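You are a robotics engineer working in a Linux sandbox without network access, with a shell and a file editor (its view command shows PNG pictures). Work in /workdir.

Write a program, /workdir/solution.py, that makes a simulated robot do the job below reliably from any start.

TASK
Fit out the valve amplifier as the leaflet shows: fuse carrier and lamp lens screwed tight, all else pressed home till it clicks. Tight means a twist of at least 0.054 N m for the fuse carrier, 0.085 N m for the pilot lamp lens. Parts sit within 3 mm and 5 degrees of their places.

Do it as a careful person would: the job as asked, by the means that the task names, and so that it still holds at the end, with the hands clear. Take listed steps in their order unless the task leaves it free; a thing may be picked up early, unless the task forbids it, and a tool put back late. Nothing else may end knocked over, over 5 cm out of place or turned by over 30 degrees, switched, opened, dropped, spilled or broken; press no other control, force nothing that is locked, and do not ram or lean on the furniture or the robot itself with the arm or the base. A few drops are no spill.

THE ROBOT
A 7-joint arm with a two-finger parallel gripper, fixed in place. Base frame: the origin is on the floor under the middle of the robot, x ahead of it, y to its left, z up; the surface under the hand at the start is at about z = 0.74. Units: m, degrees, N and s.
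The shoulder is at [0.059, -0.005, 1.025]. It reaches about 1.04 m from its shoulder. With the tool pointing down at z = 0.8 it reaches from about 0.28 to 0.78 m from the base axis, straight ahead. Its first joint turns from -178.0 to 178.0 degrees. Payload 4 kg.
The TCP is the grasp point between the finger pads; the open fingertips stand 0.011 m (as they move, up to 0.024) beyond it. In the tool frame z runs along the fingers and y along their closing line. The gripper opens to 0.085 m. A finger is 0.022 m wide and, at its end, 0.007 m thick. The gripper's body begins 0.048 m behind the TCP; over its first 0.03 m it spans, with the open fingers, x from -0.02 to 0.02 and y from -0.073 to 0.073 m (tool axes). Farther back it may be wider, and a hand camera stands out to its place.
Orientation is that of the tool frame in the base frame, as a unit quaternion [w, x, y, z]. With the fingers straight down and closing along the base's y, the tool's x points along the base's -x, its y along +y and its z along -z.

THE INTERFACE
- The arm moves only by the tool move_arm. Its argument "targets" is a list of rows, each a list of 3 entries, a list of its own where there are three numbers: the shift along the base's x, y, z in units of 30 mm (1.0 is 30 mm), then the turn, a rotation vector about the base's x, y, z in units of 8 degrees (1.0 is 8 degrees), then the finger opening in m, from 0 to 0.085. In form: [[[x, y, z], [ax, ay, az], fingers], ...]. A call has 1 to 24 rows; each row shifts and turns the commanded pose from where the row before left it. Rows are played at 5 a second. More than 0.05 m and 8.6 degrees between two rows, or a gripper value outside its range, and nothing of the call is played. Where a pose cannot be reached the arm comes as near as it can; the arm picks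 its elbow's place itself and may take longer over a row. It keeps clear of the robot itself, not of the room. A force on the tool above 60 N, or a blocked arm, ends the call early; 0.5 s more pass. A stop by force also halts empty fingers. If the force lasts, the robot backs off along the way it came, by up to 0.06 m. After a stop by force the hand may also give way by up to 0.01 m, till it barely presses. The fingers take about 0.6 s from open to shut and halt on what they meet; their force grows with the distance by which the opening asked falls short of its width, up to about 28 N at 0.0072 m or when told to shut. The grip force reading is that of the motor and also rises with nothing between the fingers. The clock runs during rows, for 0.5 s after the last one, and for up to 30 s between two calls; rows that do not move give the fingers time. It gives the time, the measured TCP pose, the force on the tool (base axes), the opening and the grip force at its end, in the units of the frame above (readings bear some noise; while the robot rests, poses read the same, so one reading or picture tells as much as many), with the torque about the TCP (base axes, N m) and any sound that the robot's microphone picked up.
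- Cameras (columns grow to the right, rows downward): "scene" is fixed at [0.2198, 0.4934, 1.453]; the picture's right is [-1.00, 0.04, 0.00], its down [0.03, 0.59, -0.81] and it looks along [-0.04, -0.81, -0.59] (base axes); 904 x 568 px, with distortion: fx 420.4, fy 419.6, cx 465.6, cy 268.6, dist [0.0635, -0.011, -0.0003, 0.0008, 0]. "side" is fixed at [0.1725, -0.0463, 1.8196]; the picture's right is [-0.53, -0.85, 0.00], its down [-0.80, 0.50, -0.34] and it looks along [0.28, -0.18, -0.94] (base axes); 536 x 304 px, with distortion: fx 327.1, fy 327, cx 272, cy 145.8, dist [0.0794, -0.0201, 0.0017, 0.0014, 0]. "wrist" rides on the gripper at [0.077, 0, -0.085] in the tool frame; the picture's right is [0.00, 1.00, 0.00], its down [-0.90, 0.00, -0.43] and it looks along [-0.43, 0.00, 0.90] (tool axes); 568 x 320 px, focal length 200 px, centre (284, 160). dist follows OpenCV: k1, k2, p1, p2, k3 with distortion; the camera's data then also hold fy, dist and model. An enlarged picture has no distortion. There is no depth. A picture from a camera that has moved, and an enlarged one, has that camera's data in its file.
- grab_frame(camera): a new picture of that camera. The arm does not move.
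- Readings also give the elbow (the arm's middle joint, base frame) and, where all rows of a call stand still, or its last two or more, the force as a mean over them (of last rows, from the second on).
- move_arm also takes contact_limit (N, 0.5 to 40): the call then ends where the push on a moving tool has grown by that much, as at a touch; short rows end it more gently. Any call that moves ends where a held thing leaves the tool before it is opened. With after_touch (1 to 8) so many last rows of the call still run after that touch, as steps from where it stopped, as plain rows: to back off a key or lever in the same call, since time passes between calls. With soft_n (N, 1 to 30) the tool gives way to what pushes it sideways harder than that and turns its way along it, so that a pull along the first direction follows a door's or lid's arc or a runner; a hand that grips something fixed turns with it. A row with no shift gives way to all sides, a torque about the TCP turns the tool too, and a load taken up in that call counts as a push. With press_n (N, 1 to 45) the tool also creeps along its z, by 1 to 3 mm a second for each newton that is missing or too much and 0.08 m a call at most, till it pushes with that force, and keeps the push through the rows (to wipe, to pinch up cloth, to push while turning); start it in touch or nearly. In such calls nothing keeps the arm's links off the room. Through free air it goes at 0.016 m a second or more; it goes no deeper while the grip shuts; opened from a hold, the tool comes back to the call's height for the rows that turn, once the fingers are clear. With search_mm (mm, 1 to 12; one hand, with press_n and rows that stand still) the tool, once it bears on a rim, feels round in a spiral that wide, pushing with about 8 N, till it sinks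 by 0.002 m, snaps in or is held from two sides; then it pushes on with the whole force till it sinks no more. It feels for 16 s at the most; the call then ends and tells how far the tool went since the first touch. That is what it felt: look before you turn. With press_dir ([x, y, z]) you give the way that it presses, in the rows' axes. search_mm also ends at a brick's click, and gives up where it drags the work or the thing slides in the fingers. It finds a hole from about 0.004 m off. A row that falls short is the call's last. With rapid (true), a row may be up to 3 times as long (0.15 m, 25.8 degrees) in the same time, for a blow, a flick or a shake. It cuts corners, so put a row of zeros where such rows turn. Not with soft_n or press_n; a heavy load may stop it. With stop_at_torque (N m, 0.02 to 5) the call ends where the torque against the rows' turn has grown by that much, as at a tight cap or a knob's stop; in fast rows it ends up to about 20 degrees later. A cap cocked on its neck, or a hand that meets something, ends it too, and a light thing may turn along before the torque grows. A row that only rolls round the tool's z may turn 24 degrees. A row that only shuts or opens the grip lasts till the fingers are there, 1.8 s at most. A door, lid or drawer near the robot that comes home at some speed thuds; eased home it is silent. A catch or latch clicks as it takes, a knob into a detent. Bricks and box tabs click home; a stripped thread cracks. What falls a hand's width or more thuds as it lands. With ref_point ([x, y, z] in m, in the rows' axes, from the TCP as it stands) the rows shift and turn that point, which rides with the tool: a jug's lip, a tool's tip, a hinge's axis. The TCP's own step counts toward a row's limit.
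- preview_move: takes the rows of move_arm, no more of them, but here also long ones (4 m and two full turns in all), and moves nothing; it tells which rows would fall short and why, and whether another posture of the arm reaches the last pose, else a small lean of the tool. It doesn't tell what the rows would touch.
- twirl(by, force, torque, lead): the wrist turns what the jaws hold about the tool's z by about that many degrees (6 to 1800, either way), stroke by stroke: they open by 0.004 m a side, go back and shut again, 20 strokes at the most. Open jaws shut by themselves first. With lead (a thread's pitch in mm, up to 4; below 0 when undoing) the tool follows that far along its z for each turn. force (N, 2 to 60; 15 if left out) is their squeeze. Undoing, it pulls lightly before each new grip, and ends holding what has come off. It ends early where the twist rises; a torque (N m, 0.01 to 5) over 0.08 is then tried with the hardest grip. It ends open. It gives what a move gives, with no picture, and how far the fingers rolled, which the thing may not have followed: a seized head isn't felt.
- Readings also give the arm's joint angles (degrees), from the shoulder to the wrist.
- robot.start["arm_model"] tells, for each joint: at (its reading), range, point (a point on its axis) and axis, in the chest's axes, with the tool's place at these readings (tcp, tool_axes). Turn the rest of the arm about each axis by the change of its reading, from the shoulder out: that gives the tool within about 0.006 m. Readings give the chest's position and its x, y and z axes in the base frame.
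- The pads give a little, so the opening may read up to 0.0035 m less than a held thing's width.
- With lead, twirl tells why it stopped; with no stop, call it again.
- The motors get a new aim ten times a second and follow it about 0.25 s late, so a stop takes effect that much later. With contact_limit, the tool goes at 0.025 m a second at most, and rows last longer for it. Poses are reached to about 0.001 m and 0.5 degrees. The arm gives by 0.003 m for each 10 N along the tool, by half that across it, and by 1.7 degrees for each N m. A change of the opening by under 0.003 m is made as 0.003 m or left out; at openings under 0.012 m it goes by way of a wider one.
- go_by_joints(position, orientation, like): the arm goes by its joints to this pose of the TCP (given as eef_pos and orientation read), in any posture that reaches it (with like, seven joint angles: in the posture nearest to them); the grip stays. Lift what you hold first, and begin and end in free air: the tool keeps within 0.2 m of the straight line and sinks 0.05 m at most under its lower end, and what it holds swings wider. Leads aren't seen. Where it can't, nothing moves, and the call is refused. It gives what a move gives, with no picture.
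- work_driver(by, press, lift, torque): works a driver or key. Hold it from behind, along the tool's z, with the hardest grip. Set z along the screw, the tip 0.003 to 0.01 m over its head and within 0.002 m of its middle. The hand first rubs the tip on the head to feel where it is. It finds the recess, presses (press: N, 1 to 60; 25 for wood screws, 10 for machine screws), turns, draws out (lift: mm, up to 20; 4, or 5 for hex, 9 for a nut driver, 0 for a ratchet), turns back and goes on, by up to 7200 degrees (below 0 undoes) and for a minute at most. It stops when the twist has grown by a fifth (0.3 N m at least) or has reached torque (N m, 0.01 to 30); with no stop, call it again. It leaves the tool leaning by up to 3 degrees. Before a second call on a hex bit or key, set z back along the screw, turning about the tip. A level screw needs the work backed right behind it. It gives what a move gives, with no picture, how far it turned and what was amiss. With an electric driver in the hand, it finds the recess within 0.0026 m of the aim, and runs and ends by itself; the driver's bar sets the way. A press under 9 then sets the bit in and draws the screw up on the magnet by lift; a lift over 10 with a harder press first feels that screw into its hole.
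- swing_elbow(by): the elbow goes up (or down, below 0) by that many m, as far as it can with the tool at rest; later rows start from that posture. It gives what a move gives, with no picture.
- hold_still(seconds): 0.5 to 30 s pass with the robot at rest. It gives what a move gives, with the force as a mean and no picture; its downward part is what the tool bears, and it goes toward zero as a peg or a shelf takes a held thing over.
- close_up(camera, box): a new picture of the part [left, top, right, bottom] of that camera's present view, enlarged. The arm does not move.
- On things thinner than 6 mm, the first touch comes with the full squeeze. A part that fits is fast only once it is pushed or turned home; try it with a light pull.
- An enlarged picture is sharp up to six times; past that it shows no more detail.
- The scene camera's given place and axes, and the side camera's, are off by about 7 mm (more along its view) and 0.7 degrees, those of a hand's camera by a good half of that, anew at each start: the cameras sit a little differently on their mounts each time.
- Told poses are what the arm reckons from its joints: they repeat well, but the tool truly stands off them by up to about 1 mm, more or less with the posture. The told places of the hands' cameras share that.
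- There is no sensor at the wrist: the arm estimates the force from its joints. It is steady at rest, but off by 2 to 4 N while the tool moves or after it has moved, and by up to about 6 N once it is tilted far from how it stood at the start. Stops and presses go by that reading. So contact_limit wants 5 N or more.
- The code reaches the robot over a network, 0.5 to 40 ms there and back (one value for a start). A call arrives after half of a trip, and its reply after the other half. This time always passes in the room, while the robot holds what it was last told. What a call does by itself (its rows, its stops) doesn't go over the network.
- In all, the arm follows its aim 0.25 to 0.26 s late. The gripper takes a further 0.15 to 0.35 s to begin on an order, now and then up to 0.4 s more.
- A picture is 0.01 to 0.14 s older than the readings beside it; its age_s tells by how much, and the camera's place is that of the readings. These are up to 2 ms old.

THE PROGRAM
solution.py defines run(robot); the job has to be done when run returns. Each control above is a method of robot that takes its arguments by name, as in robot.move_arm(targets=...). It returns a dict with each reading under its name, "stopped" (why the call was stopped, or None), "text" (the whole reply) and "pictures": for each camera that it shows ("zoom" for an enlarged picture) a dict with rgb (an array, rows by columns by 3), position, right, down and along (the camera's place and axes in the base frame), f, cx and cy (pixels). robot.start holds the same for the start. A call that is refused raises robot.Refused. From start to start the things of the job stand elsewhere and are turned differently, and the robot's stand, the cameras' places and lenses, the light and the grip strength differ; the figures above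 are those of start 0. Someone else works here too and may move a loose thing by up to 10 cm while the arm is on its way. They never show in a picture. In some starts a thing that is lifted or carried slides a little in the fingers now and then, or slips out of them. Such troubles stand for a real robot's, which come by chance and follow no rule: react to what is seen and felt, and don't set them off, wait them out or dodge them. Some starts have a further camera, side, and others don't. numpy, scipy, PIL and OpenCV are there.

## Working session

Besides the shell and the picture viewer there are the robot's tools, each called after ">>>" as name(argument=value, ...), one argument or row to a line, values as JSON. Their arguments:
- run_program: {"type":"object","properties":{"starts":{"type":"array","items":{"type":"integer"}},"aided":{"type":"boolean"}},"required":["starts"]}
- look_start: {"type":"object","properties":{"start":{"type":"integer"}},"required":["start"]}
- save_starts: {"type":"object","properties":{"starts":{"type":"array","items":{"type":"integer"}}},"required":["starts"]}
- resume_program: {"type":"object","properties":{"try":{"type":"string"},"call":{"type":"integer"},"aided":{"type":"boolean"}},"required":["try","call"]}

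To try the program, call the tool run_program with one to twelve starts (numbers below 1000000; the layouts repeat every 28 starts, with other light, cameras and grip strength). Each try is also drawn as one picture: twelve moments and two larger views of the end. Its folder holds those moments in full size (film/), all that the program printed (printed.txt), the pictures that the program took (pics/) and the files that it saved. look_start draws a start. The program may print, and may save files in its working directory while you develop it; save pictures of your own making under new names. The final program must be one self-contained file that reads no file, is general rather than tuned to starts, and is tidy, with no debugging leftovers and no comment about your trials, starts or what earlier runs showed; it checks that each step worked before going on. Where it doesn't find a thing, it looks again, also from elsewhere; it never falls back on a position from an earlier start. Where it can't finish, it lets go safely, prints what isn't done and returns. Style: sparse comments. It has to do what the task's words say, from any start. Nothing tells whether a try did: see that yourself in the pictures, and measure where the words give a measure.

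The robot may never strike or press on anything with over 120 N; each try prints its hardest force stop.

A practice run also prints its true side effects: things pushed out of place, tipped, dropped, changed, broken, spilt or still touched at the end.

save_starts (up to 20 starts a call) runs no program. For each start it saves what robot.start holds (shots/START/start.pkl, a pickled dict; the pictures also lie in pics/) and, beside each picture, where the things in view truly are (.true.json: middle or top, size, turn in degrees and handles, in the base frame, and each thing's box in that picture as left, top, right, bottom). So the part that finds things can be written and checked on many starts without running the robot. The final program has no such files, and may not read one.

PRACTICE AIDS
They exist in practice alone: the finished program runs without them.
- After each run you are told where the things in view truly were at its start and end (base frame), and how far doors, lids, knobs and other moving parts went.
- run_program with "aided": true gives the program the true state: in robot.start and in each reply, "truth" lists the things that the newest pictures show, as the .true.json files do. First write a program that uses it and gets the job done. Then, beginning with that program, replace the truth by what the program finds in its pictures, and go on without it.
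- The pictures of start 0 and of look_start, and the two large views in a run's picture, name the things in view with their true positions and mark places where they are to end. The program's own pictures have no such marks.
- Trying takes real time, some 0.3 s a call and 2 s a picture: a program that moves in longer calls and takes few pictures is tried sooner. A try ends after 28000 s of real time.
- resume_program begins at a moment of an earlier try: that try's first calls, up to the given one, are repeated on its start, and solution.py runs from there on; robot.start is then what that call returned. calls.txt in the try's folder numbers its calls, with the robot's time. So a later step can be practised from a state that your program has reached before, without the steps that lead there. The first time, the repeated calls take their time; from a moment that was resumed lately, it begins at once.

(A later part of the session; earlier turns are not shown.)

```bash
cd /workdir; cat src/i_grasp.py
```

```text
# ---------------------------------------------------------------- choosing a grasp

PAD_HALF, PAD_LENGTH = 0.011, 0.035
SIDE_GAP = 3 * MM


@dataclass(eq=False)
class Grasp:
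    """A pose of the tool in a part's frame."""
    p: np.ndarray
    r: np.ndarray
    width: float
    cost: float = 0.0

    @property
    def tilt(self):
        return angle_between(self.r[:, 2], -UP)


def gap_to(part, p, r, opening):
    balls = hand_balls(round(opening, 4))
    return (distance_to([part], p[..., None, :] + balls[:, :3] @ r.T) - balls[:, 3]).min(-1)


def pinches(kind, low, high, tilts, backs, least=7):
    """Grasps of a turned part, between two heights, with the fingers coming from its x side."""
    heights = np.arange(low, high, 0.5) * MM
    width = round(2 * kind.radius_at(heights).max(), 4)
    tip = tip_reach(width)
    for tilt, side, back in itertools.product(tilts, (1, -1), backs):
        along = -slant(0, tilt)
        r = np.c_[np.cross(side * EY, along), side * EY, along]
        depths = np.array([-3.4, 0, 3.5, 8] if tilt > 10 else [0]) * MM
        if 20 < tilt < 90:  # with the pads' corner just off the ground that the part lies on
            skimming = (np.array([1.7, 2.5]) * MM - kind.radius - PAD_HALF * along[2]) / along[0]
            depths = np.r_[depths, skimming[skimming < 3.5 * MM]]
        for depth in depths if back <= high - low + 8 else ():
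            p = (high - back) * MM * UP + (depth - tip) * along
            x, _, z = ((heights[:, None] * UP - p) @ r).T
            bite = np.min([PAD_HALF - np.abs(x), tip - z, z - tip + PAD_LENGTH], 0) / MM
            contact = 0.5 * (bite > 0).sum()
            if contact >= least and bite.max() >= 2.5:
                yield Grasp(p, r, width, max(22 - contact, 0) / 12 + max(6 - bite.max(), 0) / 3)


def sound(kind, grasps):
    """Those of the grasps in which only the pads touch the part, the best first."""
    part = Part(kind, np.zeros(3), np.eye(3))
    return sorted((replace(grasp, cost=grasp.cost + grasp.tilt / 30) for grasp in grasps
                   if gap_to(part, grasp.p, grasp.r, grasp.width + 1.5 * MM) > 0), key=lambda grasp: grasp.cost)


@functools.lru_cache(maxsize=None)
def grasps_of(kind):
    if kind is HANDLE:
        bar = Part.about(BAR, BAR_HEIGHT * UP, EY)
        rolls = [Part(BAR, bar.foot, np.c_[up, np.cross(EY, up), EY]) for up in slant(0, np.arange(-90, 91, 15))]
        grasps = [Grasp(roll.foot + roll.frame @ g.p, roll.frame @ g.r, g.width, g.cost)
                  for roll in rolls for g in pinches(BAR, 0, 70, (90, 70, 50), (35,))]
    else:
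        tilts, backs = (0, 4, 15, 30, 45, 60, 75, 90, 110, 130, 145), (2, 5, 8, 11, 15, 18, 21, 29)
        grasps = [grasp for low, high in kind.grips for grasp in pinches(kind, low, high, tilts, backs)]
    return sound(kind, grasps)


@functools.lru_cache(maxsize=None)
def makeshift_grasps_of(kind):
    """Grasps that are good only to move a small part: by a rim, a thin end or the pads' edge, or from end to end."""
    grasps = []
    for low, high, _ in np.array(kind.drums) / MM if kind.length < 0.05 else ():
        grasps += pinches(kind, low, high, (45, 60, 75, 90, 105, 120, 135), np.arange(-7, high - low + 8, 4), 3)
    grasps = sound(kind, grasps)
    if kind.length < 0.062:
        grasps += [Grasp(kind.length / 2 * UP + aside * MM * EY + (tip_reach(kind.length) - 0.005) * EX,
                         np.c_[-side * EY, side * UP, -EX], round(kind.length, 4), 5 + abs(aside) / 7)
                   for aside in (0, 3.5, -3.5, 7, -7) for side in (1, -1)]
    return grasps


def tool_poses(grasps, part):
    """For each grasp, the tool's poses all round the part."""
    if part.kind is HANDLE:
        frames = part.frame @ turn(UP, np.array([0, 180]))
    else:
        x = unit(np.cross(np.cross(part.axis, UP if abs(part.axis[2]) < 0.98 else EX), part.axis))
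        frames = np.c_[x, np.cross(part.axis, x), part.axis] @ turn(UP, np.arange(0, 360, 15))
    p, r = np.array([grasp.p for grasp in grasps]), np.array([grasp.r for grasp in grasps])
    return part.foot + np.einsum("sij,gj->gsi", frames, p), frames @ r[:, None]


def way_up(part):
    """The first move of a part that is taken up: out of its hole, if it stands in one."""
    holes = [hole for hole, _ in holes_for(part.kind)] if part.axis[2] > 0.9 else []
    if any(np.linalg.norm(part.foot[:2] - hole[:2]) < 0.006 for hole in holes):
        tops = [seat.clear for seat in SEATS
                if seat.home.kind is part.kind and np.linalg.norm(part.foot[:2] - seat.home.foot[:2]) < 0.006]
        return part.axis * (max(tops, default=part.foot[2] + part.kind.peg) + 0.006 - part.foot[2])
    return 0.008 * UP


def way_down(seat):
    return (seat.clear + 0.010 - seat.home.foot[2]) * UP


@dataclass
class Pick:
    grasp: Grasp
    p: np.ndarray
    r: np.ndarray
    start: np.ndarray
    opening: float
    settled: Part  # the part as it lies once the fingers have shut
    cost: float


@dataclass
class Shove:
    p: np.ndarray
    r: np.ndarray
    way: np.ndarray
    slack: float  # till the fingertips touch
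    length: float


class Planner:
    """Weighs grasps by the room that the hand and the arm have where a part lies and where it is to go."""

    def __init__(self, mover):
        self.mover, self.arm, self.world = mover, mover.arm, mover.world
        self.failed = []

    def strain(self, grasps, part, lift, without=None, spare=2 * SIDE_GAP, least=LEAST_GAP):
        """The tool's poses round the part and their cost, infinite where the hand cannot be."""
        p, r = tool_poses(grasps, part)
        shape = p.shape[:2]
        p, r = p.reshape(-1, 3), r.reshape(-1, 3, 3)
        widths = np.repeat([grasp.width for grasp in grasps], shape[1])
        cost = np.full(len(p), np.inf)
        for width in set(widths):
            some = np.flatnonzero((widths == width) & (r[:, 2, 2] < 0.1))
            if not len(some):
                continue
            q, room = self.arm.kin.inverse(p[some], r[some])
            room = np.minimum(room, self.arm.kin.room_beside(p[some] + lift, r[some], q))
            balls = np.unique(np.vstack([hand_balls(round(min(width + extra, FULL_OPEN), 4))
                                         for extra in np.linspace(0, spare, 2 + int(spare / 0.02))]), axis=0)
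            balls[:, 3] += 0.03 * np.maximum(-balls[:, 2], 0)
            gap = np.where(room > 3 * (least - LEAST_GAP) / MM, 0.01, -1)
            for group in (balls[:, 3] > 0.016, balls[:, 3] < 0.002, (balls[:, 3] >= 0.002) & (balls[:, 3] <= 0.016)):
                free = gap > least
                gap[free] = np.minimum(gap[free], self.world.clearance(
                    p[some[free]], r[some[free]], balls[group], reach=balls[group, 3].max() + 0.01, without=without))
            awkward = np.maximum(8 - room, 0) / 8 + np.maximum(20 - np.abs(q[:, 5]), 0) / 10 + np.abs(q[:, 6]) / 900
            cost[some] = np.where(gap > least, awkward + np.maximum(5 - gap / MM, 0) / 3, np.inf)
        return p.reshape(*shape, 3), r.reshape(*shape, 3, 3), cost.reshape(shape)

    def way_out(self, p, r, opening, part, least=LEAST_GAP):
        """The point, clear of the part, from which the open hand slides straight to this pose."""
        rising, q = unit(UP - r[:, 1] * r[2, 1]), self.arm.kin.inverse(p, r)[0]
        for way in (-r[:, 2], unit(rising - r[:, 2]), rising):
            line = p + np.arange(0, 0.1, 0.005)[:, None] * way
            gaps = gap_to(part, line, r, opening)
            line = line[:5 + np.argmax(np.r_[gaps[4:-1] > 0.012, True])]
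            rs, balls = np.broadcast_to(r, (len(line), 3, 3)), body_balls(opening)
            if (gaps.min() > 0 and self.world.clearance(line, rs, balls, without=part).min() > least
                    and self.arm.kin.room_beside(line, rs, q).min() > -4
                    and self.mover.stations(line[-1], r, q, balls)):
                return line[-1]
        return None

    def pick(self, part, grasps, weigh, settled=None, spare=2 * SIDE_GAP):
        """The best pick of the part; weigh gives what the grasps cost afterwards."""
        settled, options = settled or part, []
        for i in range(0, len(grasps), 30):
            chunk = grasps[i:i + 30]
            if len(options) >= 20 and chunk[0].cost > options[4][0]:
                break
            after = weigh(chunk)
            chunk, after = [grasp for grasp, a in zip(chunk, after) if a < np.inf], after[after < np.inf]
            if chunk:
                p, r, cost = self.strain(chunk, settled, way_up(settled), part, spare)
                for other in self.failed:
                    cost += 3 * ((np.linalg.norm(p - other.p, axis=-1) < 0.015)
                                 & (np.linalg.norm(r - other.r, axis=(-1, -2)) < 0.6))
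                options += [(cost[g, s] + after[g] + chunk[g].cost, chunk[g], p[g, s], r[g, s])
                            for g, s in np.argwhere(cost < np.inf)]
                options.sort(key=lambda option: option[0])
        for cost, grasp, p, r in options[:40]:
            loaded = body_balls(grasp.width, settled.seen_from(p, r))
            if not self.mover.stations(p + way_up(settled), r, self.arm.kin.inverse(p, r)[0], loaded, part):
                continue
            for extra in (0.010, 0.005, 0):
                opening = min(grasp.width + spare + extra, FULL_OPEN)
                if not extra or self.world.clearance(p, r, body_balls(opening), without=part) > extra / 3:
                    start = self.way_out(p, r, opening, part)
                    if start is not None:
                        return Pick(grasp, p, r, start, opening, settled, cost)
        return None

    def pick_for(self, part, seat):
        """A pick that also serves to put the part on its seat."""
        return self.pick(part, [grasp for grasp in grasps_of(part.kind) if grasp.tilt < 91],
                         lambda grasps: self.strain(grasps, seat.home, way_down(seat), part)[2].min(1))

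    def pick_to_move(self, part, forced=False):
        """Any pick; a forced one turns or shifts a lying part as the fingers shut."""
        def weigh(grasps):
            return np.array([abs(grasp.tilt - 75) / 60 - grasp.tilt / 30 + 3 for grasp in grasps])

        aside = unit(np.cross(part.axis, UP) + 1e-9)
        sides = grasps_of(part.kind)
        ways = [(sides, 0, 0, 6), (sides, 3, 0, 6), (makeshift_grasps_of(part.kind), 0, 0, 6)]
        if forced:
            ways = [(sides, 0, 20, 22), (sides, 7, 0, 14), (sides, 0, 42, 45)]  # shift, turn and spare opening
        for grasps, shift, spin, spare in ways:
            for sign in (1, -1) if shift or spin else (0,):
                settled = part.moved(sign * shift * MM * aside, np.radians(sign * spin) * UP)
                found = self.pick(part, grasps, weigh, settled, spare * MM)
                if found:
                    return found
        return None

    def lanes(self, part, way, lengths):
        """Poses of the shut hand behind the part, its gap to it, and the cost of pushing it so far."""
        skin, balls, aside = part.skin(), body_balls(0), np.cross(UP, way)
        grid = np.meshgrid(range(0, 360, 90), (0, 12, -12, 25, -25, 42, -42), range(-30, 46, 15), range(-8, 9, 4))
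        spin, roll, pitch, off = (g.ravel() for g in grid)
        r = turn(way, roll) @ turn(aside, pitch) @ hand_axes(bearing(way) + spin)
        rear = part.middle if abs(part.axis @ way) < 0.9 else part.at(part.kind.length * (part.axis @ way < 0))
        rear = rear - way * (((rear - skin) @ way).max() + 0.018)
        height = skin[:, 2].min() + 0.004 - (r[:, 2] @ balls[:, :3].T - balls[:, 3]).min(1)
        p = rear + r[..., 2] * ((height - rear[2]) / r[:, 2, 2])[:, None] + off[:, None] * MM * aside
        slack = (distance_to([part], p[:, None] + balls[:, :3] @ np.swapaxes(r, 1, 2)) - balls[:, 3]).min(1)
        crooked = np.hypot(roll, pitch) / 40 + np.abs(off) / 5
        p, r, slack, crooked = (x[(slack > 0.003) & (slack < 0.012)] for x in (p, r, slack, crooked))
        q, cost, costs = self.arm.kin.inverse(p, r)[0], crooked.copy(), []
        for length in lengths:
            free = cost < np.inf
            at = p[free] + (length + slack[free, None] * (length > 0)) * way
            gap = self.world.clearance(at, r[free], balls, reach=0.06, without=part)
            fits = (gap > 2 * MM) & (self.arm.kin.room_beside(at, r[free], q[free]) > 0)
            cost[free] = np.where(fits, np.maximum(cost[free], crooked[free] + 2 - gap.clip(0, 0.004) / 0.002), np.inf)
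            costs.append(cost.copy())
        return p, r, slack, np.array(costs)

    def shove(self, part, forced=False):
        """The shortest push with the shut fingertips that slides the part to where it can be picked.

        A forced one may roll it, or only bring it further into the open.
        """
        ways, lengths, skin = heading(np.arange(0, 360, 45)), np.arange(0, 0.161, 0.01), part.skin()
        if abs(part.axis[2]) < 0.9:
            ways = [way for way in (*ways[::2], *heading(bearing(part.axis) + np.arange(0, 360, 90)))
                    if abs(way @ part.axis) > 0.9 or forced]
        elif part.kind.peg:  # it stands in a hole, or would topple
            return None
        grasps, options = grasps_of(part.kind) + makeshift_grasps_of(part.kind) * forced, []
        for way in ways:
            rubs = self.world.distance(skin + lengths[:, None, None] * way, without=part).min(1)
            ground = self.world.distance(np.r_[part.middle[:2], skin[:, 2].min()] + lengths[:, None] * way, loose=False)
            count = np.argmin(np.r_[(rubs > min(rubs[0], 0) - 0.003) & (ground < ground[0] + 0.003), False])
            p, r, slack, costs = self.lanes(part, way, lengths[:count])
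            inward = way @ unit((self.arm.kin.shoulder - part.middle) * [1, 1, 0])
            for k in range(2, np.isfinite(costs).any(1).sum()):
                picks = self.strain(grasps, part.moved(lengths[k - 1] * way), 0.008 * UP, part)[2]
                freed = (picks < 2).sum() >= 3
                if freed or forced and inward > -0.3:
                    worth = lengths[k] / 0.03 if freed else 12 - 3 * inward - min(lengths[k], 0.05) / 0.02
                    options += [(cost + worth, Shove(p[i], r[i], way, slack[i], lengths[k]))
                                for i, cost in enumerate(costs[k]) if cost < np.inf]
                if freed:
                    break
        for _, shove in sorted(options, key=lambda option: option[0])[:20]:
            ends = shove.p, shove.p + shove.length * shove.way
            if not any(np.allclose(shove.r, other.r) for other in self.failed) and all(
                    self.mover.stations(p, shove.r, self.arm.kin.inverse(p, shove.r)[0], body_balls(0), without)
                    for p, without in zip(ends, (None, part))):
                return shove
        return None

    def way_to_move(self, part):
        return self.pick_to_move(part) or self.shove(part) or self.pick_to_move(part, forced=True)

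    def hindrance(self, part):
        """A neighbour that keeps the hand from the part and can itself be moved."""
        loose = self.world.loose
        near = [other for other in sorted(loose, key=lambda other: distance_to([other], part.middle))
                if other is not part and distance_to([other], part.middle) < 0.2][:5]
        for group in [[other] for other in near] + [near[:count] for count in range(2, len(near) + 1)]:
            self.world.loose = [other for other in loose if other not in group]
            helps = self.way_to_move(part)
            self.world.loose = loose
            for other in group[::-1] if helps else ():
                if self.way_to_move(other):
                    return other
        return None

    def places(self, grasp, target, lift, without=None):
        """Poses of the tool that hold the part at the target, the best first."""
        p, r, cost = (x[0] for x in self.strain([grasp], target, lift, without, least=0))
        cost = cost + np.abs(self.arm.kin.inverse(p, r)[0] - self.arm.q).max(-1) / 300 + 12 * np.abs(r[:, 2, 1])
        return [(cost[i], p[i], r[i]) for i in np.argsort(cost) if cost[i] < np.inf]

    def open_spots(self):
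        """A few places on the table, well away from the other parts and in easy reach."""
        spots = np.array([[x, y, TABLE] for x in np.arange(-0.30, 0.41, 0.05) for y in (-0.23, -0.26, -0.29)])
        crowding = np.maximum(0.1 - distance_to(self.world.loose, spots), 0) / 0.01
        stretch = np.abs(np.linalg.norm((spots - self.arm.kin.shoulder)[:, :2], axis=1) - 0.5) / 0.08
        return spread_out(spots, np.tile(UP, (len(spots), 1)), -crowding - stretch - (spots[:, 1] < -0.28), 0.12, 3)[0]

    def lay_downs(self, grasp):
        """Tool poses that put the load down in the open, first those from which it goes straight to its seat."""
        kind = self.arm.load.kind
        seat = next(seat for seat in SEATS if seat.home.kind is kind and seat.home not in self.world.fitted)
        onward = [g for g in grasps_of(kind) if g.tilt < 91]
        onward = [g for g, cost in zip(onward, self.strain(onward, seat.home, way_down(seat))[2].min(1)) if cost < 2]
        spots, options = self.open_spots(), []
        for tilts in ((90,) if kind.peg else (0, 90), (72,), (55,)):
            for spot, tilt, yaw in itertools.product(spots, tilts, range(0, 360, 30)):
                if yaw and not tilt:
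                    continue
                frame = turn(UP, yaw) @ turn(EY, tilt)
                target = Part(kind, spot - frame[:, 2] * kind.length / 2, frame)
                target = target.moved((TABLE - target.skin()[:, 2].min()) * UP)
                rolling_off = abs(target.axis[0]) * (1 if tilt == 90 else 20)
                for cost, p, r in self.places(grasp, target.moved(MM * UP), 0.02 * UP)[:1]:
                    fitting = [g for g in onward if (g.tilt > 25) == (tilt > 0)][:40]
                    then = min(self.strain(fitting, target, 0.01 * UP)[2].min(1) + [g.cost for g in fitting]
                               if fitting else [20])
                    options.append((cost + rolling_off + min(then, 20), p, r))
            if options:
                break
        return [(p, r) for _, p, r in sorted(options, key=lambda option: option[0])]
```

```bash
cd /workdir; cat src/k_hands.py; cat dev/t46.py
```

```text
# ---------------------------------------------------------------- handling a part

TOUCH, PROBE, MOST_PUSH = 6, 10, 36  # N
STIFFNESS = 1.5 / MM


def squared(load):
    """A part in the tool frame, as the shutting fingers centre it."""
    across = load.frame[:, 1] if load.kind is HANDLE else load.axis
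    endwise = abs(across[1]) > 0.7
    load = load.moved(np.zeros(3), np.cross(across, unit(across * (EY if endwise else 1 - EY))))
    if load.kind is HANDLE:
        return load.moved(-load.at(BAR_HEIGHT)[1] * EY)
    y = EX if endwise else EY
    return replace(load, frame=np.c_[np.cross(y, load.axis), y, load.axis]).moved(-load.middle[1] * EY)


class Hands:
    """Takes parts up, puts them down, presses and screws them."""

    def __init__(self, scout, planner):
        self.scout, self.planner = scout, planner
        self.arm, self.world, self.mover = planner.arm, planner.world, planner.mover
        self.idle_force = np.zeros(3)
        self.source = None

    @property
    def held(self):
        return self.arm.load.carried(self.arm.p, self.arm.r)

    @property
    def grasp(self):
        load = self.arm.load
        return Grasp(-load.foot @ load.frame, load.frame.T, round(self.arm.width, 4))

    def grip(self, part, pick):
        arm, name = self.arm, part.kind.name
        arm.fingers(pick.opening)
        self.planner.failed.append(pick)
        if not self.mover.travel(pick.start, pick.r, rest=2):
            raise Trouble(f"no way to the {name}")
        self.scout.confirm(part)
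        arm.line(pick.p, pick.r, step=0.008, contact_limit=8, rest=0)
        if np.linalg.norm(arm.p - pick.p) > 0.003:
            arm.line(pick.start)
            raise Trouble(f"something is in the way of the {name}")
        arm.fingers(0)
        if abs(arm.width - pick.grasp.width) > 0.0035:
            arm.fingers(pick.opening)
            arm.line(pick.start)
            raise Lost(f"the fingers missed the {name}")
        self.planner.failed.pop()
        self.world.loose.remove(part)
        self.source, arm.load = pick, squared(pick.settled.seen_from(arm.p, arm.r))

    def take(self, part, pick):
        self.grip(part, pick)
        self.arm.line(self.arm.aim[0] + way_up(pick.settled), step=0.008)

    def shove(self, part, shove):
        """Slides a part along the ground; gives it as it should lie then."""
        arm, name = self.arm, part.kind.name
        arm.fingers(0)
        self.planner.failed.append(shove)
        if not self.mover.travel(shove.p + 0.03 * UP, shove.r, rest=2):
            raise Trouble(f"no way to the {name}")
        arm.line(shove.p, shove.r, step=0.006, contact_limit=TOUCH, rest=0)
        if np.linalg.norm(arm.p - shove.p) < 0.003:
            arm.line(shove.p + (shove.slack + shove.length) * shove.way, shove.r, step=0.004, contact_limit=8)
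        slid = max((arm.p - shove.p) @ shove.way - shove.slack, 0)
        arm.line(shove.p + slid * shove.way + (arm.p[2] - shove.p[2]) * UP, shove.r)
        moved = self.world.loose[self.world.loose.index(part)] = part.moved(slid * shove.way)
        if slid < shove.length / 2:
            raise Trouble(f"the {name} does not slide")
        self.planner.failed.pop()
        return moved

    def hover(self, grasp, target, lift, without=None):
        """Brings the hand to over the target; gives the tool's pose at the target."""
        arm = self.arm
        for _, p, r in self.planner.places(grasp, target, lift, without)[:8]:
            leaves = not grasp.width or self.planner.way_out(p, r, grasp.width + 2 * SIDE_GAP, target, 0) is not None
            if leaves and self.mover.travel(p + lift, r, rest=2):
                self.idle_force, arm.snapped = arm.force, False
                return p, r
        raise Trouble(f"no way to the seat of the {target.kind.name}")

    def ease(self):
        """Takes the push off."""
        self.arm.line(self.arm.p + 0.5 * MM * UP, self.arm.r)

    def let_go(self):
        """Opens and draws back; gives the part as it was left."""
        arm, part = self.arm, self.held
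        self.ease()
        arm.load = None
        for spare, least in ((0.014, LEAST_GAP), (0.009, LEAST_GAP), (2 * SIDE_GAP, LEAST_GAP), (2 * SIDE_GAP, -MM)):
            opening = min(arm.width + spare, FULL_OPEN)
            away = self.planner.way_out(arm.p, arm.r, opening, part, least)
            if away is not None:
                break
        self.world.loose.append(part)
        arm.fingers(opening)
        arm.play([STILL] * 2)
        arm.line(arm.p - 0.04 * arm.r[:, 2] if away is None else away, step=0.012)
        return part

    def lower(self, p, r):
        """Lets the load down at this pose of the tool, if there is a way to it."""
        if not self.mover.travel(p + 0.018 * UP, r):
            return None
        self.arm.line(p - 0.008 * UP, r, step=0.004, contact_limit=TOUCH)
        return self.let_fall()

    def let_fall(self):
        """Lets go of a part that touches the ground; a slanting one then comes to lie."""
        part = self.let_go()
        slope = np.arcsin(part.axis[2].clip(-1, 1))
        if 0.15 < abs(slope) < 1.1:
            skin = part.skin()
            pivot = skin[skin[:, 2].argmin()]
            r = turn(np.cross(UP, part.axis), np.degrees(slope))
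            part = part.carried(pivot - r @ pivot, r)
            part = self.world.loose[-1] = part.moved((max(pivot[2], TABLE) - part.skin()[:, 2].min()) * UP)
        return part

    def put_down(self):
        """Lays the load in the open; failing that, where it came from or right below the hand."""
        arm = self.arm
        for p, r in [*self.planner.lay_downs(self.grasp)[:12], (self.source.p, self.source.r)]:
            part = self.lower(p, r)
            if part:
                return part
        arm.line(arm.p + (TABLE - 0.005 - self.held.skin()[:, 2].min()) * UP, step=0.004, contact_limit=TOUCH)
        return self.let_fall()

    def push(self, p, most):
        """Pushes down step by step till it clicks, the force is that much or the tool is well past the point.

        The arm yields sideways as it pushes; each step takes that back, so that it stays over the point.
        """
        arm = self.arm
        for _ in range(45):
            force = arm.force - self.idle_force
            if arm.snapped or arm.p[2] < p[2] - 0.003 or force[2] > most:
                break
            drift = (arm.p - p - force / STIFFNESS) * [1, 1, 0] * (force[2] > 2)
            arm.play([(-0.5 * drift.clip(-0.003, 0.003) - 2 * MM * UP, np.zeros(3)), STILL])

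    def feel_round(self):
        """Feels round on a rim for the hole; tells whether the load seems to have found it."""
        arm, before = self.arm, self.arm.p[2]
        self.ease()
        ended = arm.play([STILL] * 4, press_n=PROBE, press_dir=(-UP).tolist(), search_mm=6)
        if not ended:  # only a stop brings the commanded pose back to the measured one
            arm.play([(-0.005 * UP, np.zeros(3))] * 6, contact_limit=TOUCH)
        return "bears again" in (ended or "") or arm.p[2] < before - 2.6 * MM

    def insert(self, seat):
        """Sets the load into its seat and, unless it is to be screwed, presses it home."""
        arm = self.arm
        p, r = self.hover(self.grasp, seat.home, way_down(seat))
        mouth = p[2] + 0.6 * (seat.rim - seat.home.foot[2]) + 1.3 * MM
        arm.line(p - MM * UP, r, step=0.005, contact_limit=TOUCH, rest=0)
        touched, planned = arm.p[2], p
        self.push(p, PROBE)
        entered = arm.p[2] < max(touched - MM, mouth)
        for searched in (False, True):
            if entered and not seat.torque:
                self.push(p, MOST_PUSH)
            if arm.snapped:
                return arm.learn(planned)
            if arm.p[2] < (mouth if seat.torque else p[2] + 0.003):
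                return
            if not searched:
                entered = self.feel_round()
                if seat.home.kind.length < 0.05:
                    p = np.r_[arm.p[:2], p[2]]
        self.ease()
        arm.line(np.r_[arm.p[:2], max(p[2], arm.p[2] - 0.005)] + way_down(seat), step=0.008)
        raise Trouble("it does not find its way in")

    def press_on(self, part, seat):
        """Presses a part that stands in its seat home with the shut fingertips."""
        arm, kind = self.arm, seat.home.kind
        arm.line(arm.p + 0.02 * UP)
        arm.fingers(0)
        top = BAR_HEIGHT + BAR.radius if kind is HANDLE else kind.length
        tip = Grasp(top * UP - tip_reach(0) * hand_axes(0, 4)[:, 2], hand_axes(0, 4), 0)
        p, r = self.hover(tip, seat.home, (part.foot[2] - seat.home.foot[2] + 0.02) * UP, part)
        arm.line(p, r, step=0.005, contact_limit=TOUCH, rest=0)
        self.push(p, MOST_PUSH)
        home = arm.snapped or abs(arm.p[2] - p[2]) < 1.2 * MM
        self.ease()
        arm.line(p + 0.03 * UP, r)
        if not home:
            raise Trouble("it does not click home")

    def regrip(self, part):
        """Takes a part that stands in its seat from straight above."""
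        upright = [grasp for grasp in grasps_of(part.kind) if grasp.tilt < 6]
        pick = self.planner.pick(part, upright, lambda grasps: np.zeros(len(grasps)))
        if pick is None:
            raise Trouble("no room to turn it")
        self.grip(part, pick)
        self.idle_force = self.arm.force

    def screw(self, seat):
        """Turns the load home till the wrist feels the torque."""
        arm, rolled = self.arm, 0
        self.push(arm.p - 2 * MM * UP, 4)
        for _ in range(3):
            reply = arm.call("twirl", by=900, force=25, torque=seat.torque, lead=1.0)
            arm.opening = arm.width
            rolled += abs(reply["fingers rolled"])
            if "rose to the torque" in reply["text"]:
                break
        else:
            raise Trouble("it does not get tight")
        if rolled < 500 and self.held.foot[2] > seat.home.foot[2] + 1.5 * MM:
            arm.call("twirl", by=-rolled - 120, force=25, lead=-1.0)
            arm.fingers(0)
            raise Trouble("it sticks on its thread")


"""dry run of one seat with the part in odd poses"""
import sys; ARG2=sys.argv[1:]; sys.argv=sys.argv[:1]
src=open('/workdir/dev/t40.py').read(); import builtins; exec(src[:src.index('if not ARG')].replace('from builtins import print',''))
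ch=np.random.default_rng(int(ARG2[0]))
for kind in (BULB,FUSE,LENS,BLACK_KNOB,SMALL,SHIELD,POWER,RECTIFIER):
  for pose in ('down','lie','deck','deck'):
    if pose=='down' and kind not in (FUSE,BLACK_KNOB,SHIELD): continue
    F=setup(int(ch.choice([0,2,12,6]))); W=F.world; seat=state(F,kind); F.open_seats=SEATS[SEATS.index(seat):]; F.stale=False
    W.loose=[p for p in W.loose if p.kind is not kind]
    while 1:
        m=np.array([ch.uniform(-.17,.17),ch.uniform(-.1,.1),0]) if pose=='deck' else np.array([ch.uniform(-.3,.4),ch.uniform(-.3,-.12),0])
        b=Part.about(kind,m,-UP if pose=='down' else heading(ch.uniform(0,360)),0.3); b=b.moved((0.83-b.skin()[:,2].min())*UP)
        if W.distance(b.skin()).min()<0.001: continue
        while W.distance(b.skin()).min()>0.0003: b=b.moved(-0.5*MM*UP)
        if rest_gaps(kind,b.middle[None],b.axis[None],W)[1][0]<0.007: break
    W.loose.append(b); EV.clear(); t=time.time(); F.attend(seat)
    builtins.print(pose,desc(b)[:-8],'OK' if seat not in F.open_seats else 'FAIL',[e[:3] for e in EV if e[0]!='n'][:8],{e for e in EV if e[0]=='!'} or '',round(time.time()-t),flush=True)
```

```bash
cd /workdir; cat src/d_move.py; cat src/c_world.py; cat dev/main.py; cat dev/hooks.py; cat dev/stub.sh
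```

```text
# ---------------------------------------------------------------- getting about

BERTH, LEAST_GAP = 0.022, 1.2 * MM
ALOFT = 0.95  # height of the TCP over all that stands on the bench


def body_balls(opening, load=None):
    hand = hand_balls(round(float(np.clip(opening, 0, FULL_OPEN)), 3))
    if load is None:
        return hand
    skin = load.skin(0.008)
    return np.vstack([hand, np.c_[skin, np.zeros(len(skin))]])


class Mover:
    """Takes the hand and its load from pose to pose, clear of the world."""

    def __init__(self, arm, world):
        self.arm, self.world = arm, world

    @property
    def balls(self):
        return body_balls(self.arm.width, self.arm.load)

    def gaps(self, p, r, q, balls, without=None):
        forearm = np.linspace(p - WRIST_TO_TCP * r[..., 2], self.arm.kin.elbow(q), 6, axis=-2)
        return np.minimum(self.world.clearance(p, r, balls, without=without),
                          self.world.distance(forearm).min(-1) - 0.05)

    def ways_up(self, p, r):
        inward = unit((self.arm.kin.shoulder - p) * [1, 1, 0])
        return unit([UP, UP + 0.35 * inward, UP - r[:, 2], UP + 0.8 * inward, UP - 0.5 * inward])

    def stations(self, p, r, q, balls, without=None):
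        """Places in the open that a straight move from this pose reaches, as (cost, place, joint angles)."""
        lifts = np.arange(0, 0.211, 0.0075)
        rs = np.broadcast_to(r, (len(lifts), 3, 3))
        best = {}
        for extra, way in enumerate(self.ways_up(p, r)):
            line = p + lifts[:, None] * way
            qs, room = self.arm.kin.inverse(line, rs, q[4])
            gaps = self.gaps(line, rs, qs, balls, without)
            narrowest = np.minimum.accumulate(gaps)
            jumps = np.r_[0, np.maximum.accumulate(np.abs(np.diff(qs, axis=0)).max(1))]
            free = ((gaps >= BERTH) & (narrowest >= min(gaps[0] - 0.3 * MM, LEAST_GAP)) & (jumps < 20)
                    & (np.minimum.accumulate(room) >= min(room[0] - 1, 0)))
            costs = lifts + 0.004 * extra + 20 * (min(gaps[0], BERTH) - np.minimum(narrowest, BERTH))
            for i in (0, 4, 8, 13, 20, 28):
                if free[i] and costs[i] < best.get(i, [np.inf])[0]:
                    best[i] = costs[i], line[i], q + qs[i] - qs[0]
            if len(best) == 6:
                break
        return list(best.values())

    def sweep(self, corners):
        qs = np.vstack([np.linspace(a, b, int(np.abs(b - a).max() / 2.5) + 3) for a, b in itertools.pairwise(corners)])
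        return (*self.arm.kin.forward(qs), qs)

    def detours(self, start, goal):
        """Joint angles to pass on the way: none at first, then ever higher ones."""
        kin = self.arm.kin
        turned, between = kin.forward((start[2] + goal[2]) / 2)[1], (start[1] + goal[1]) / 2
        arches = [kin.inverse(between + arch * UP, turned, (start[2][4] + goal[2][4]) / 2) for arch in (0.08, 0.2)]
        aloft = np.array([0, 15, 0, 80, 0, 80, 0]) + (start[2] + goal[2]) / 2 * [1, 0, 0, 0, 0, 0, 1]
        return [[], *([q] if room > 0 else None for q, room in arches), [aloft]]

    def route(self, p, r, drops):
        arm, balls = self.arm, self.balls
        rises = (self.stations(arm.p, arm.r, arm.q, balls)
                 or self.stations(arm.p, arm.r, arm.kin.inverse(arm.p, arm.r)[0], balls))
        pairs = sorted(itertools.product(rises, drops), key=lambda pair: pair[0][0] + pair[1][0])
        for ways in zip(*(self.detours(*pair) for pair in pairs)):
            for ((_, p0, q0), (_, p1, q1)), way in zip(pairs, ways):
                if way is None:
                    continue
                ps, rs, qs = self.sweep([q0, *way, q1])
                if all(self.gaps(ps[::n], rs[::n], qs[::n], balls).min() >= BERTH - 0.003 for n in (4, 1)):
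                    ps += np.linspace(p0 - ps[0], p1 - ps[-1], len(ps))
                    return [([(p0, arm.r)], 0.03), ([*zip(ps[1:-1], rs[1:-1]), (p1, r)], 0.045), ([(p, r)], 0.03)]
        return None

    def back_off(self):
        """Rises, feeling its way, by the roomiest line, even if that takes a joint near to its end."""
        arm = self.arm

        def merit(way):
            line = arm.p + np.linspace(0, 0.1, 15)[:, None] * way
            rs = np.broadcast_to(arm.r, (len(line), 3, 3))
            gaps, room = self.world.clearance(line, rs, self.balls), arm.kin.inverse(line, rs, arm.q[4])[1]
            return min(gaps.min() - min(gaps[0], LEAST_GAP), 0) / MM + min(room.min(), 0) / 10

        arm.line(arm.p + 0.1 * max(self.ways_up(arm.p, arm.r), key=merit), contact_limit=10)

    def travel(self, p, r, rest=1):
        """Goes to the pose; False if there is no free way."""
        arm = self.arm
        drops = self.stations(p, r, arm.kin.inverse(p, r)[0], self.balls)
        for _ in range(4 if drops else 0):
            if abs(arm.q[2]) > 20:
                arm.call("swing_elbow", by=0.15)
            arm.sync()
            legs = self.route(p, r, drops)
            if legs is None and arm.p[2] < ALOFT:
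                self.back_off()
                continue
            if legs is None:
                return False
            ended = arm.follow(legs, rest=rest)
            if ended and ended != "out of reach":
                raise Trouble("the arm was held up: " + ended)
            arm.sync()
            if np.linalg.norm(arm.p - p) < 0.003 and np.linalg.norm(rotvec(arm.r @ r.T)) < 2:
                return True
        return False


# ---------------------------------------------------------------- what is in the way


def tip_reach(opening):
    """How far the fingertips stand beyond the TCP."""
    return np.sqrt(0.0575 ** 2 - (0.037 - (0.0854 - opening) / 2) ** 2) - 0.033


@functools.lru_cache(maxsize=None)
def hand_balls(opening):
    """The hand as balls (x, y, z, radius) in the tool frame."""
    h, t = opening / 2 / MM, tip_reach(opening) / MM
    knuckle = np.interp(h, [0, 10, 42.7], [58, 61, 64.4]), np.interp(h, [0, 10, 42.7], [-67.5, -71, -90])
    finger = [(x, h + 3.5, t - z, 3.5) for x in (-7.5, 0, 7.5) for z in (3.5, 9, 15, 21, 27, 34)]
    finger += [(x, h + y, t - 0.5, 0.5) for x in (-10.5, 0, 10.5) for y in (0.5, 6.5)]
    finger += [(x, h + 9, t - z, 5) for x in (-3, 3) for z in (11, 19, 27, 35)]
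    finger += [(x, h + y, t - 49.5, 8) for x in (-7.5, 7.5) for y in (9, 17, 25)]
    finger += [(x, y, z, 8) for x in (-7, 7) for y, z in np.linspace((h + 26, t - 50), knuckle, 4)[1:]]
    finger += [(x, y, z, 7) for x in (-12.5, 12.5) for y, z in np.linspace((h + 8, t - 47), (13, -78), 4)[:3]]
    finger += [(x, 10, -59, 10) for x in (-9, 9)] + [(0, 24, -84, 20), (0, 46, -88, 15)]
    finger += [(60, 24, -150, 26), (82, 14, -102, 24)]
    body = [(0, 0, -110, 39), (0, 0, -135, 40), (-42, 0, -100, 19), (-42, 0, -116, 19), (52, 0, -112, 20)]
    body += [(0, 0, -z, 49) for z in (165, 200, 240, 275, 310)]
    return np.array(finger + [(x, -y, z, r) for x, y, z, r in finger] + body) * MM


def drum_distance(points, middle, axis, half, radius):
    local = points - middle.astype(points.dtype)
    along = local @ axis.astype(points.dtype)
    a = np.abs(along) - half
    b = np.sqrt(np.maximum(np.einsum("...i,...i", local, local) - along ** 2, 0)) - radius
    return np.hypot(np.maximum(a, 0), np.maximum(b, 0)) + np.minimum(np.maximum(a, b), 0)


def box_distance(points, middle, half, axes):
    d = np.abs((points - middle.astype(points.dtype)) @ axes.astype(points.dtype)) - half.astype(points.dtype)
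    outside = np.maximum(d, 0)
    depth = np.minimum(np.maximum(np.maximum(d[:, 0], d[:, 1]), d[:, 2]), 0)
    return np.sqrt(np.einsum("ij,ij->i", outside, outside)) + depth


def distance_to(parts, points):
    return np.min([drum_distance(points, *drum) for part in parts for drum in part.drums()]
                  or [np.ones(points.shape[:-1])], 0)


def box(ranges):
    low, high = np.reshape(ranges, (3, 2)).T * MM
    return (low + high) / 2, (high - low) / 2, np.eye(3)


UNSEEN = [box((-650, -150, -400, 400, 740, 855)), box((-700, 700, -400, 400, 740, 825))]  # where parts may stand


class World:
    """Boxes and cylinders, with the distance to them."""

    def __init__(self):
        self.boxes = {name: box(ranges) for name, ranges in BLOCKS.items()}
        self.boxes["leaflet"] = np.array([0.015, 0.348, 0.810]), np.array([0.28, 0.175, 0.1]), turn(EX, 53.5)
        self.unseen = UNSEEN
        self.fitted, self.loose, self.heaps = [], [], []
        self.place_chassis(np.zeros(3), np.eye(3))

    def place_chassis(self, p, r):
        """Sets the chassis, with its seats, at this pose; it stands loose on the board."""
        for name, ranges in CHASSIS.items():
            middle, half, _ = box(ranges)
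            self.boxes[name] = p + r @ middle, half, r
        self.posts = [(p + r @ [x * MM, y * MM, DECK], UP, top * MM - DECK, radius * MM) for x, y, radius, top in POSTS]
        for seat in SEATS:
            seat.home.foot, seat.home.frame = p + r @ seat.on_chassis, r

    def distance(self, points, reach=0.08, without=None, loose=True):
        """Distance from points to all that lies within reach of them."""
        flat = points.reshape(-1, 3).astype(np.float32)
        nearest = np.full(len(flat), reach, np.float32)
        if not len(flat):
            return nearest.reshape(points.shape[:-1])
        columns = np.ascontiguousarray(flat.T)
        low, high = columns.min(1), columns.max(1)
        parts = self.fitted + self.loose * loose
        drums = self.posts + self.heaps * loose + [d for part in parts if part is not without for d in part.drums()]
        solids = [(box_distance, b, np.abs(b[2]) @ b[1]) for b in [*self.boxes.values()] + self.unseen * loose]
        solids += [(drum_distance, d, np.abs(d[1]) * d[2] + d[3]) for d in drums]
        for measure, solid, span in solids:
            first, last = solid[0] - span - reach, solid[0] + span + reach
            if (first < high).all() and (last > low).all():
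                near = np.flatnonzero((columns[2] < last[2]) & (columns[0] > first[0]) & (columns[0] < last[0])
                                      & (columns[1] > first[1]) & (columns[1] < last[1]))
                nearest[near] = np.minimum(nearest[near], measure(flat[near], *solid))
        return nearest.reshape(points.shape[:-1])

    def clearance(self, p, r, balls, **options):
        """The least gap between the balls, riding with the tool, and the world, for each pose."""
        points = p[..., None, :] + balls[:, :3] @ np.swapaxes(r, -1, -2)
        return (self.distance(points, **options) - balls[:, 3]).min(-1)


exec(open('/workdir/dev/exp.py').read())
import json,os,traceback,builtins
from PIL import Image
CFG=json.load(open('/workdir/dev/cfg.json'))
LOG=open('log.txt','w'); T0=time.time()
KN={k.name:k for k in ALL}
def log(*a): builtins.print(*a,file=LOG,flush=True)
SAID={}
def print(*a):
    log('PRINT',*a); SAID[a[0]]=SAID.get(a[0],0)+1
    if SAID[a[0]]>=CFG.get('same',3) and not a[0].startswith('('): raise Abort('same')
class Spy:
    def __init__(s,robot): s.robot=robot; s.start=robot.start; s.n=0; s.w={}; s.truth=[]; s.F=None; s.Refused=robot.Refused; s.t=0
    def __getattr__(s,k):
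        f=getattr(s.robot,k)
        def g(**a):
            t0=time.time(); r=f(**a); s.w[k]=s.w.get(k,0)+time.time()-t0; s.n+=1; s.t=r.get('time',s.t)
            if r.get('pictures'): s.truth=r.get('truth',[])
            skip=('time','eef_pos','orientation','force','ft_torque','width','grasp_force','joint angles','elbow','joints allow','chest','mean force')
            extra=[l for l in r['text'].split('\n') if not l.startswith(skip)]
            if s.F and 'eef_pos' in r and k not in('close_up','grab_frame'):
                A=s.F.arm; p=(np.array(r['eef_pos'])-A.origin)@A.axes*1000
                log(f"    c{s.n} t{s.t:.0f} {k} {len(a.get('targets',[])) or ''} {({x:y for x,y in a.items() if x not in('targets','press_dir','like','position','orientation')}) or ''} p {p.round(1)} F {(np.array(r.get('mean force',r['force']))@A.axes).round(1)} w {r['width']*1000:.1f} J {np.round(r['joint angles']).astype(int).tolist()}",extra or '')
            elif any('heard' in l for l in extra): log('    c',s.n,k,extra)
            return r
        return g
def true_of(part):
    A=SPY.F.arm; T=[t for t in things(A,SPY.truth,TN[part.kind])]
    return min(T,key=lambda t:np.linalg.norm(t['c']-part.middle),default=None)
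def vs(part,r=None):
    t=true_of(part)
    if t is None: return 'no truth'
    e=(part.middle-t['c'])*1000
    return f"err {(e if r is None else e@r).round(1)} tilt {angle_between(part.axis,UP):.1f}/{t['tilt']}"
NP=[0]
def pic(name,views,parts):
    NP[0]+=1
    if CFG.get('pics',1): Image.fromarray(np.hstack([overlay(v,parts) for v in views])).save(f'{NP[0]:03d}_{name}.jpg',quality=90)
    return NP[0]
def dump(name,views,**k):
    if CFG.get('dump',1): pickle.dump(dict(k,cast=SPY.F.scout.cast,views=[dict({a:b for a,b in v.picture.items()},at=v.at,axes=v.axes,hand=v.hand,tag='') for v in views]),open(f'{NP[0]:03d}_{name}.pkl','wb'))
def ser(p): return (p.kind.name,p.foot,p.frame,p.score)
def des(t): return Part(KN[t[0]],*t[1:])
def gd(k): return f"tilt {k.grasp.tilt:3.0f} cam{'+' if k.grasp.r[2,0]>0 else '-'} w {k.grasp.width*1000:.0f} open {k.opening*1000:.0f} h {(k.grasp.p+tip_reach(k.grasp.width)*k.grasp.r[:,2])[2]*1000:.0f} lean {angle_between(k.r[:,2],-UP):3.0f} cost {k.cost:.1f}"
def hook(cls,name):
    def deco(g):
        f=getattr(cls,name); setattr(cls,name,lambda s,*a,**k:g(f,s,*a,**k))
    return deco
exec(open('/workdir/dev/hooks.py').read())
_locate=locate_bench
def locate_bench(arm,eyes):
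    F=SPY.F; n=None
    if CFG.get('resume'):
        S=pickle.load(open(CFG['resume'],'rb')); eyes.mount=S['mount']; arm.reading=SPY.robot.start; arm.aim=arm.p,arm.r; arm.set_bench(*S['bench']); arm.opening=S['opening']
        W=F.world; W.loose=[des(t) for t in S['loose']]; W.heaps=S['heaps']; W.unseen=[]; F.scout.cast=S['cast']; F.stale=S['stale']; SPY.n=S['n']
        W.fitted=[s.home for i,s in enumerate(SEATS) if i not in S['open']]; F.open_seats=[SEATS[i] for i in S['open']]
        CFG['seats']=[i for i in CFG.get('seats') or range(19) if i>=S['seat']]
        return
    if CFG.get('cached'):
        n=which(SPY)
        if n is not None and os.path.exists(f'/workdir/data/{n}/found.pkl'):
            o,yaw,eyes.mount=pickle.load(open(f'/workdir/dev/cal{n}.pkl','rb')); arm.set_bench(o,yaw)
            W=F.world; W.loose=[des(t) for t in pickle.load(open(f'/workdir/data/{n}/found.pkl','rb'))]; W.heaps=pickle.load(open(f'/workdir/data/{n}/heap.pkl','rb')); W.unseen=[]
            F.scout.cast=colour_cast(loadviews(f'/workdir/data/{n}/shots.pkl')[:20:4],W); F.stale=False
            arm.by_joints(np.array([0,-0.2,1.0]),hand_axes(90,0)); return
    _locate(arm,eyes); log('bench',arm.origin,arm.yaw,eyes.mount,'shoulder',arm.kin.shoulder)
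@hook(Fitter,'__init__')
def _(f,s,robot): f(s,robot); SPY.F=s
@hook(Fitter,'attend')
def _(f,s,seat):
    i=SEATS.index(seat)
    if CFG.get('seats') and i not in CFG['seats']: return
    W=s.world; pickle.dump(dict(first=SPY.start,mount=s.eyes.mount,bench=(s.arm.origin,s.arm.yaw),opening=s.arm.opening,loose=[ser(p) for p in W.loose],heaps=W.heaps,cast=s.scout.cast,stale=s.stale,n=SPY.n,seat=i,open=[SEATS.index(x) for x in s.open_seats]),open(f'state{i}.pkl','wb'))
    log(f'== seat {i} {seat.home.kind.name} {seat.label} call {SPY.n} sim {SPY.t:.0f} real {time.time()-T0:.0f}')
    return f(s,seat)
_run=run
def run(robot):
    global SPY
    SPY=Spy(robot)
    if CFG.get('resume'): SPY.start=pickle.load(open(CFG['resume'],'rb'))['first']
    try:
        if CFG.get('seats'):
            F=Fitter(SPY); F.work()
        else: _run(SPY)
    except Exception:
        log(traceback.format_exc()); builtins.print(traceback.format_exc()[-120:])
    builtins.print(len(SPY.F.open_seats),'open;',str(SAID)[:500])
    log(f'END sim {SPY.t:.0f} real {time.time()-T0:.0f} calls {SPY.n} cpu {time.process_time():.0f} wait {({k:round(v) for k,v in SPY.w.items()})}')
@hook(Scout,'survey')
def _(f,s,wanted):
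    log('  survey'); seen=[]; g=s.eyes.go_and_see
    def spy(*a,**k): v=g(*a,**k); seen.append(v); return v
    s.eyes.go_and_see=spy
    try: f(s,wanted)
    finally: del s.eyes.go_and_see
    NP[0]+=1; dump('survey',seen,fitted=[ser(p) for p in s.world.fitted],wanted=[k.home.kind.name for k in wanted])
    log(f'  survey #{NP[0]} found {len(s.world.loose)}/{len(wanted)}'); [log('      ',desc(p)) for p in s.world.loose]
@hook(Scout,'examine')
def _(f,s,part,**kw):
    try: b=f(s,part,**kw)
    except Trouble:
        k=pic('lost',s.views,[part]); dump('examine',s.views,part=ser(part),others=[ser(p) for p in s.others(part)]); log(f'  examine #{k} LOST',desc(part),vs(part)); raise
    k=pic('examine',s.views,[b]); t=true_of(b); dump('examine',s.views,part=ser(part),others=[ser(p) for p in s.others(b)],truth=t)
    log(f'  examine #{k}',desc(b),vs(b),'moved',((b.middle-part.middle)*1000).round(1),round(angle_between(b.axis,part.axis))); return b
@hook(Scout,'look')
def _(f,s,*a,**k): s.last=f(s,*a,**k); return s.last
@hook(Scout,'confirm')
def _(f,s,part):
    s.last=None
    try: return f(s,part)
    finally:
      if s.last is not None:
        g=max(s.guesses(part,[s.last],1),key=lambda g:g.score); e=snap_to_edges(part,[s.last],(EX,EY),[],others=s.others(part))
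        k=pic('confirm',[s.last],[part]); dump('confirm',[s.last],part=ser(part),others=[ser(p) for p in s.others(part)],truth=true_of(part))
        log(f'  confirm #{k} region {g.score:.2f} off {((g.middle-part.middle)*1000).round(1)} edge {e.score:.2f} off {((e.middle-part.middle)*1000).round(1)}',vs(part))
@hook(Scout,'measure')
def _(f,s,part,views): s.views=views; return f(s,part,views)
@hook(Hands,'take')
def _(f,s,part,pick): log('  take',gd(pick),'at',(pick.p*1000).round(1)); return f(s,part,pick)
@hook(Hands,'hover')
def _(f,s,*a):
    p,r=f(s,*a); log('  hover',(p*1000).round(1),'lean',round(angle_between(r[:,2],-UP)),'az',round(bearing(r[:,0])))
    if s.arm.load is not None:
        w=s.held; v=s.scout.look(w); k=pic('held',[v],[w]); dump('held',[v],part=ser(w),truth=true_of(w)); log(f'  held #{k} | before',vs(w),'|')
    return p,r
@hook(Hands,'put_down')
def _(f,s,*a): log('  put_down'); b=f(s,*a); log('  put at',desc(b)); return b
@hook(Fitter,'fit')
def _(f,s,seat,*a,**k):
    f(s,seat,*a,**k)
    v=s.scout.look(seat.home); k=pic('done',[v],[seat.home]); dump('done',[v],part=ser(seat.home),truth=true_of(seat.home)); log(f'  done #{k}',vs(seat.home))

@hook(Hands,'press_on')
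def _(f,s,*a): print('(press_on)'); return f(s,*a)
@hook(Planner,'hindrance')
def _(f,s,*a): b=f(s,*a); log('  hindrance',b and desc(b)); return b
class Abort(Exception): pass
@hook(Fitter,'free_hand')
def _(f,s,*a):
    if time.time()-T0>CFG.get('limit',3000): raise Abort('time')
    return f(s,*a)
@hook(World,'place_chassis')
def _(f,s,p,r): log('  chassis',(p*1000).round(2),round(bearing(r[:,0]),3)); return f(s,p,r)
@hook(Hands,'shove')
def _(f,s,part,x):
    log(f'  shove way {x.way.round(2)} len {x.length*1000:.0f} slack {x.slack*1000:.0f} z {x.r[:,2].round(2)} x {x.r[:,0].round(2)} p {(x.p*1000).round()}',desc(part)); print('(shove)')
    b=f(s,part,x); log('  shoved to',desc(b)); return b
echo "exec(open('/workdir/dev/main.py').read())" > /workdir/solution.py
```

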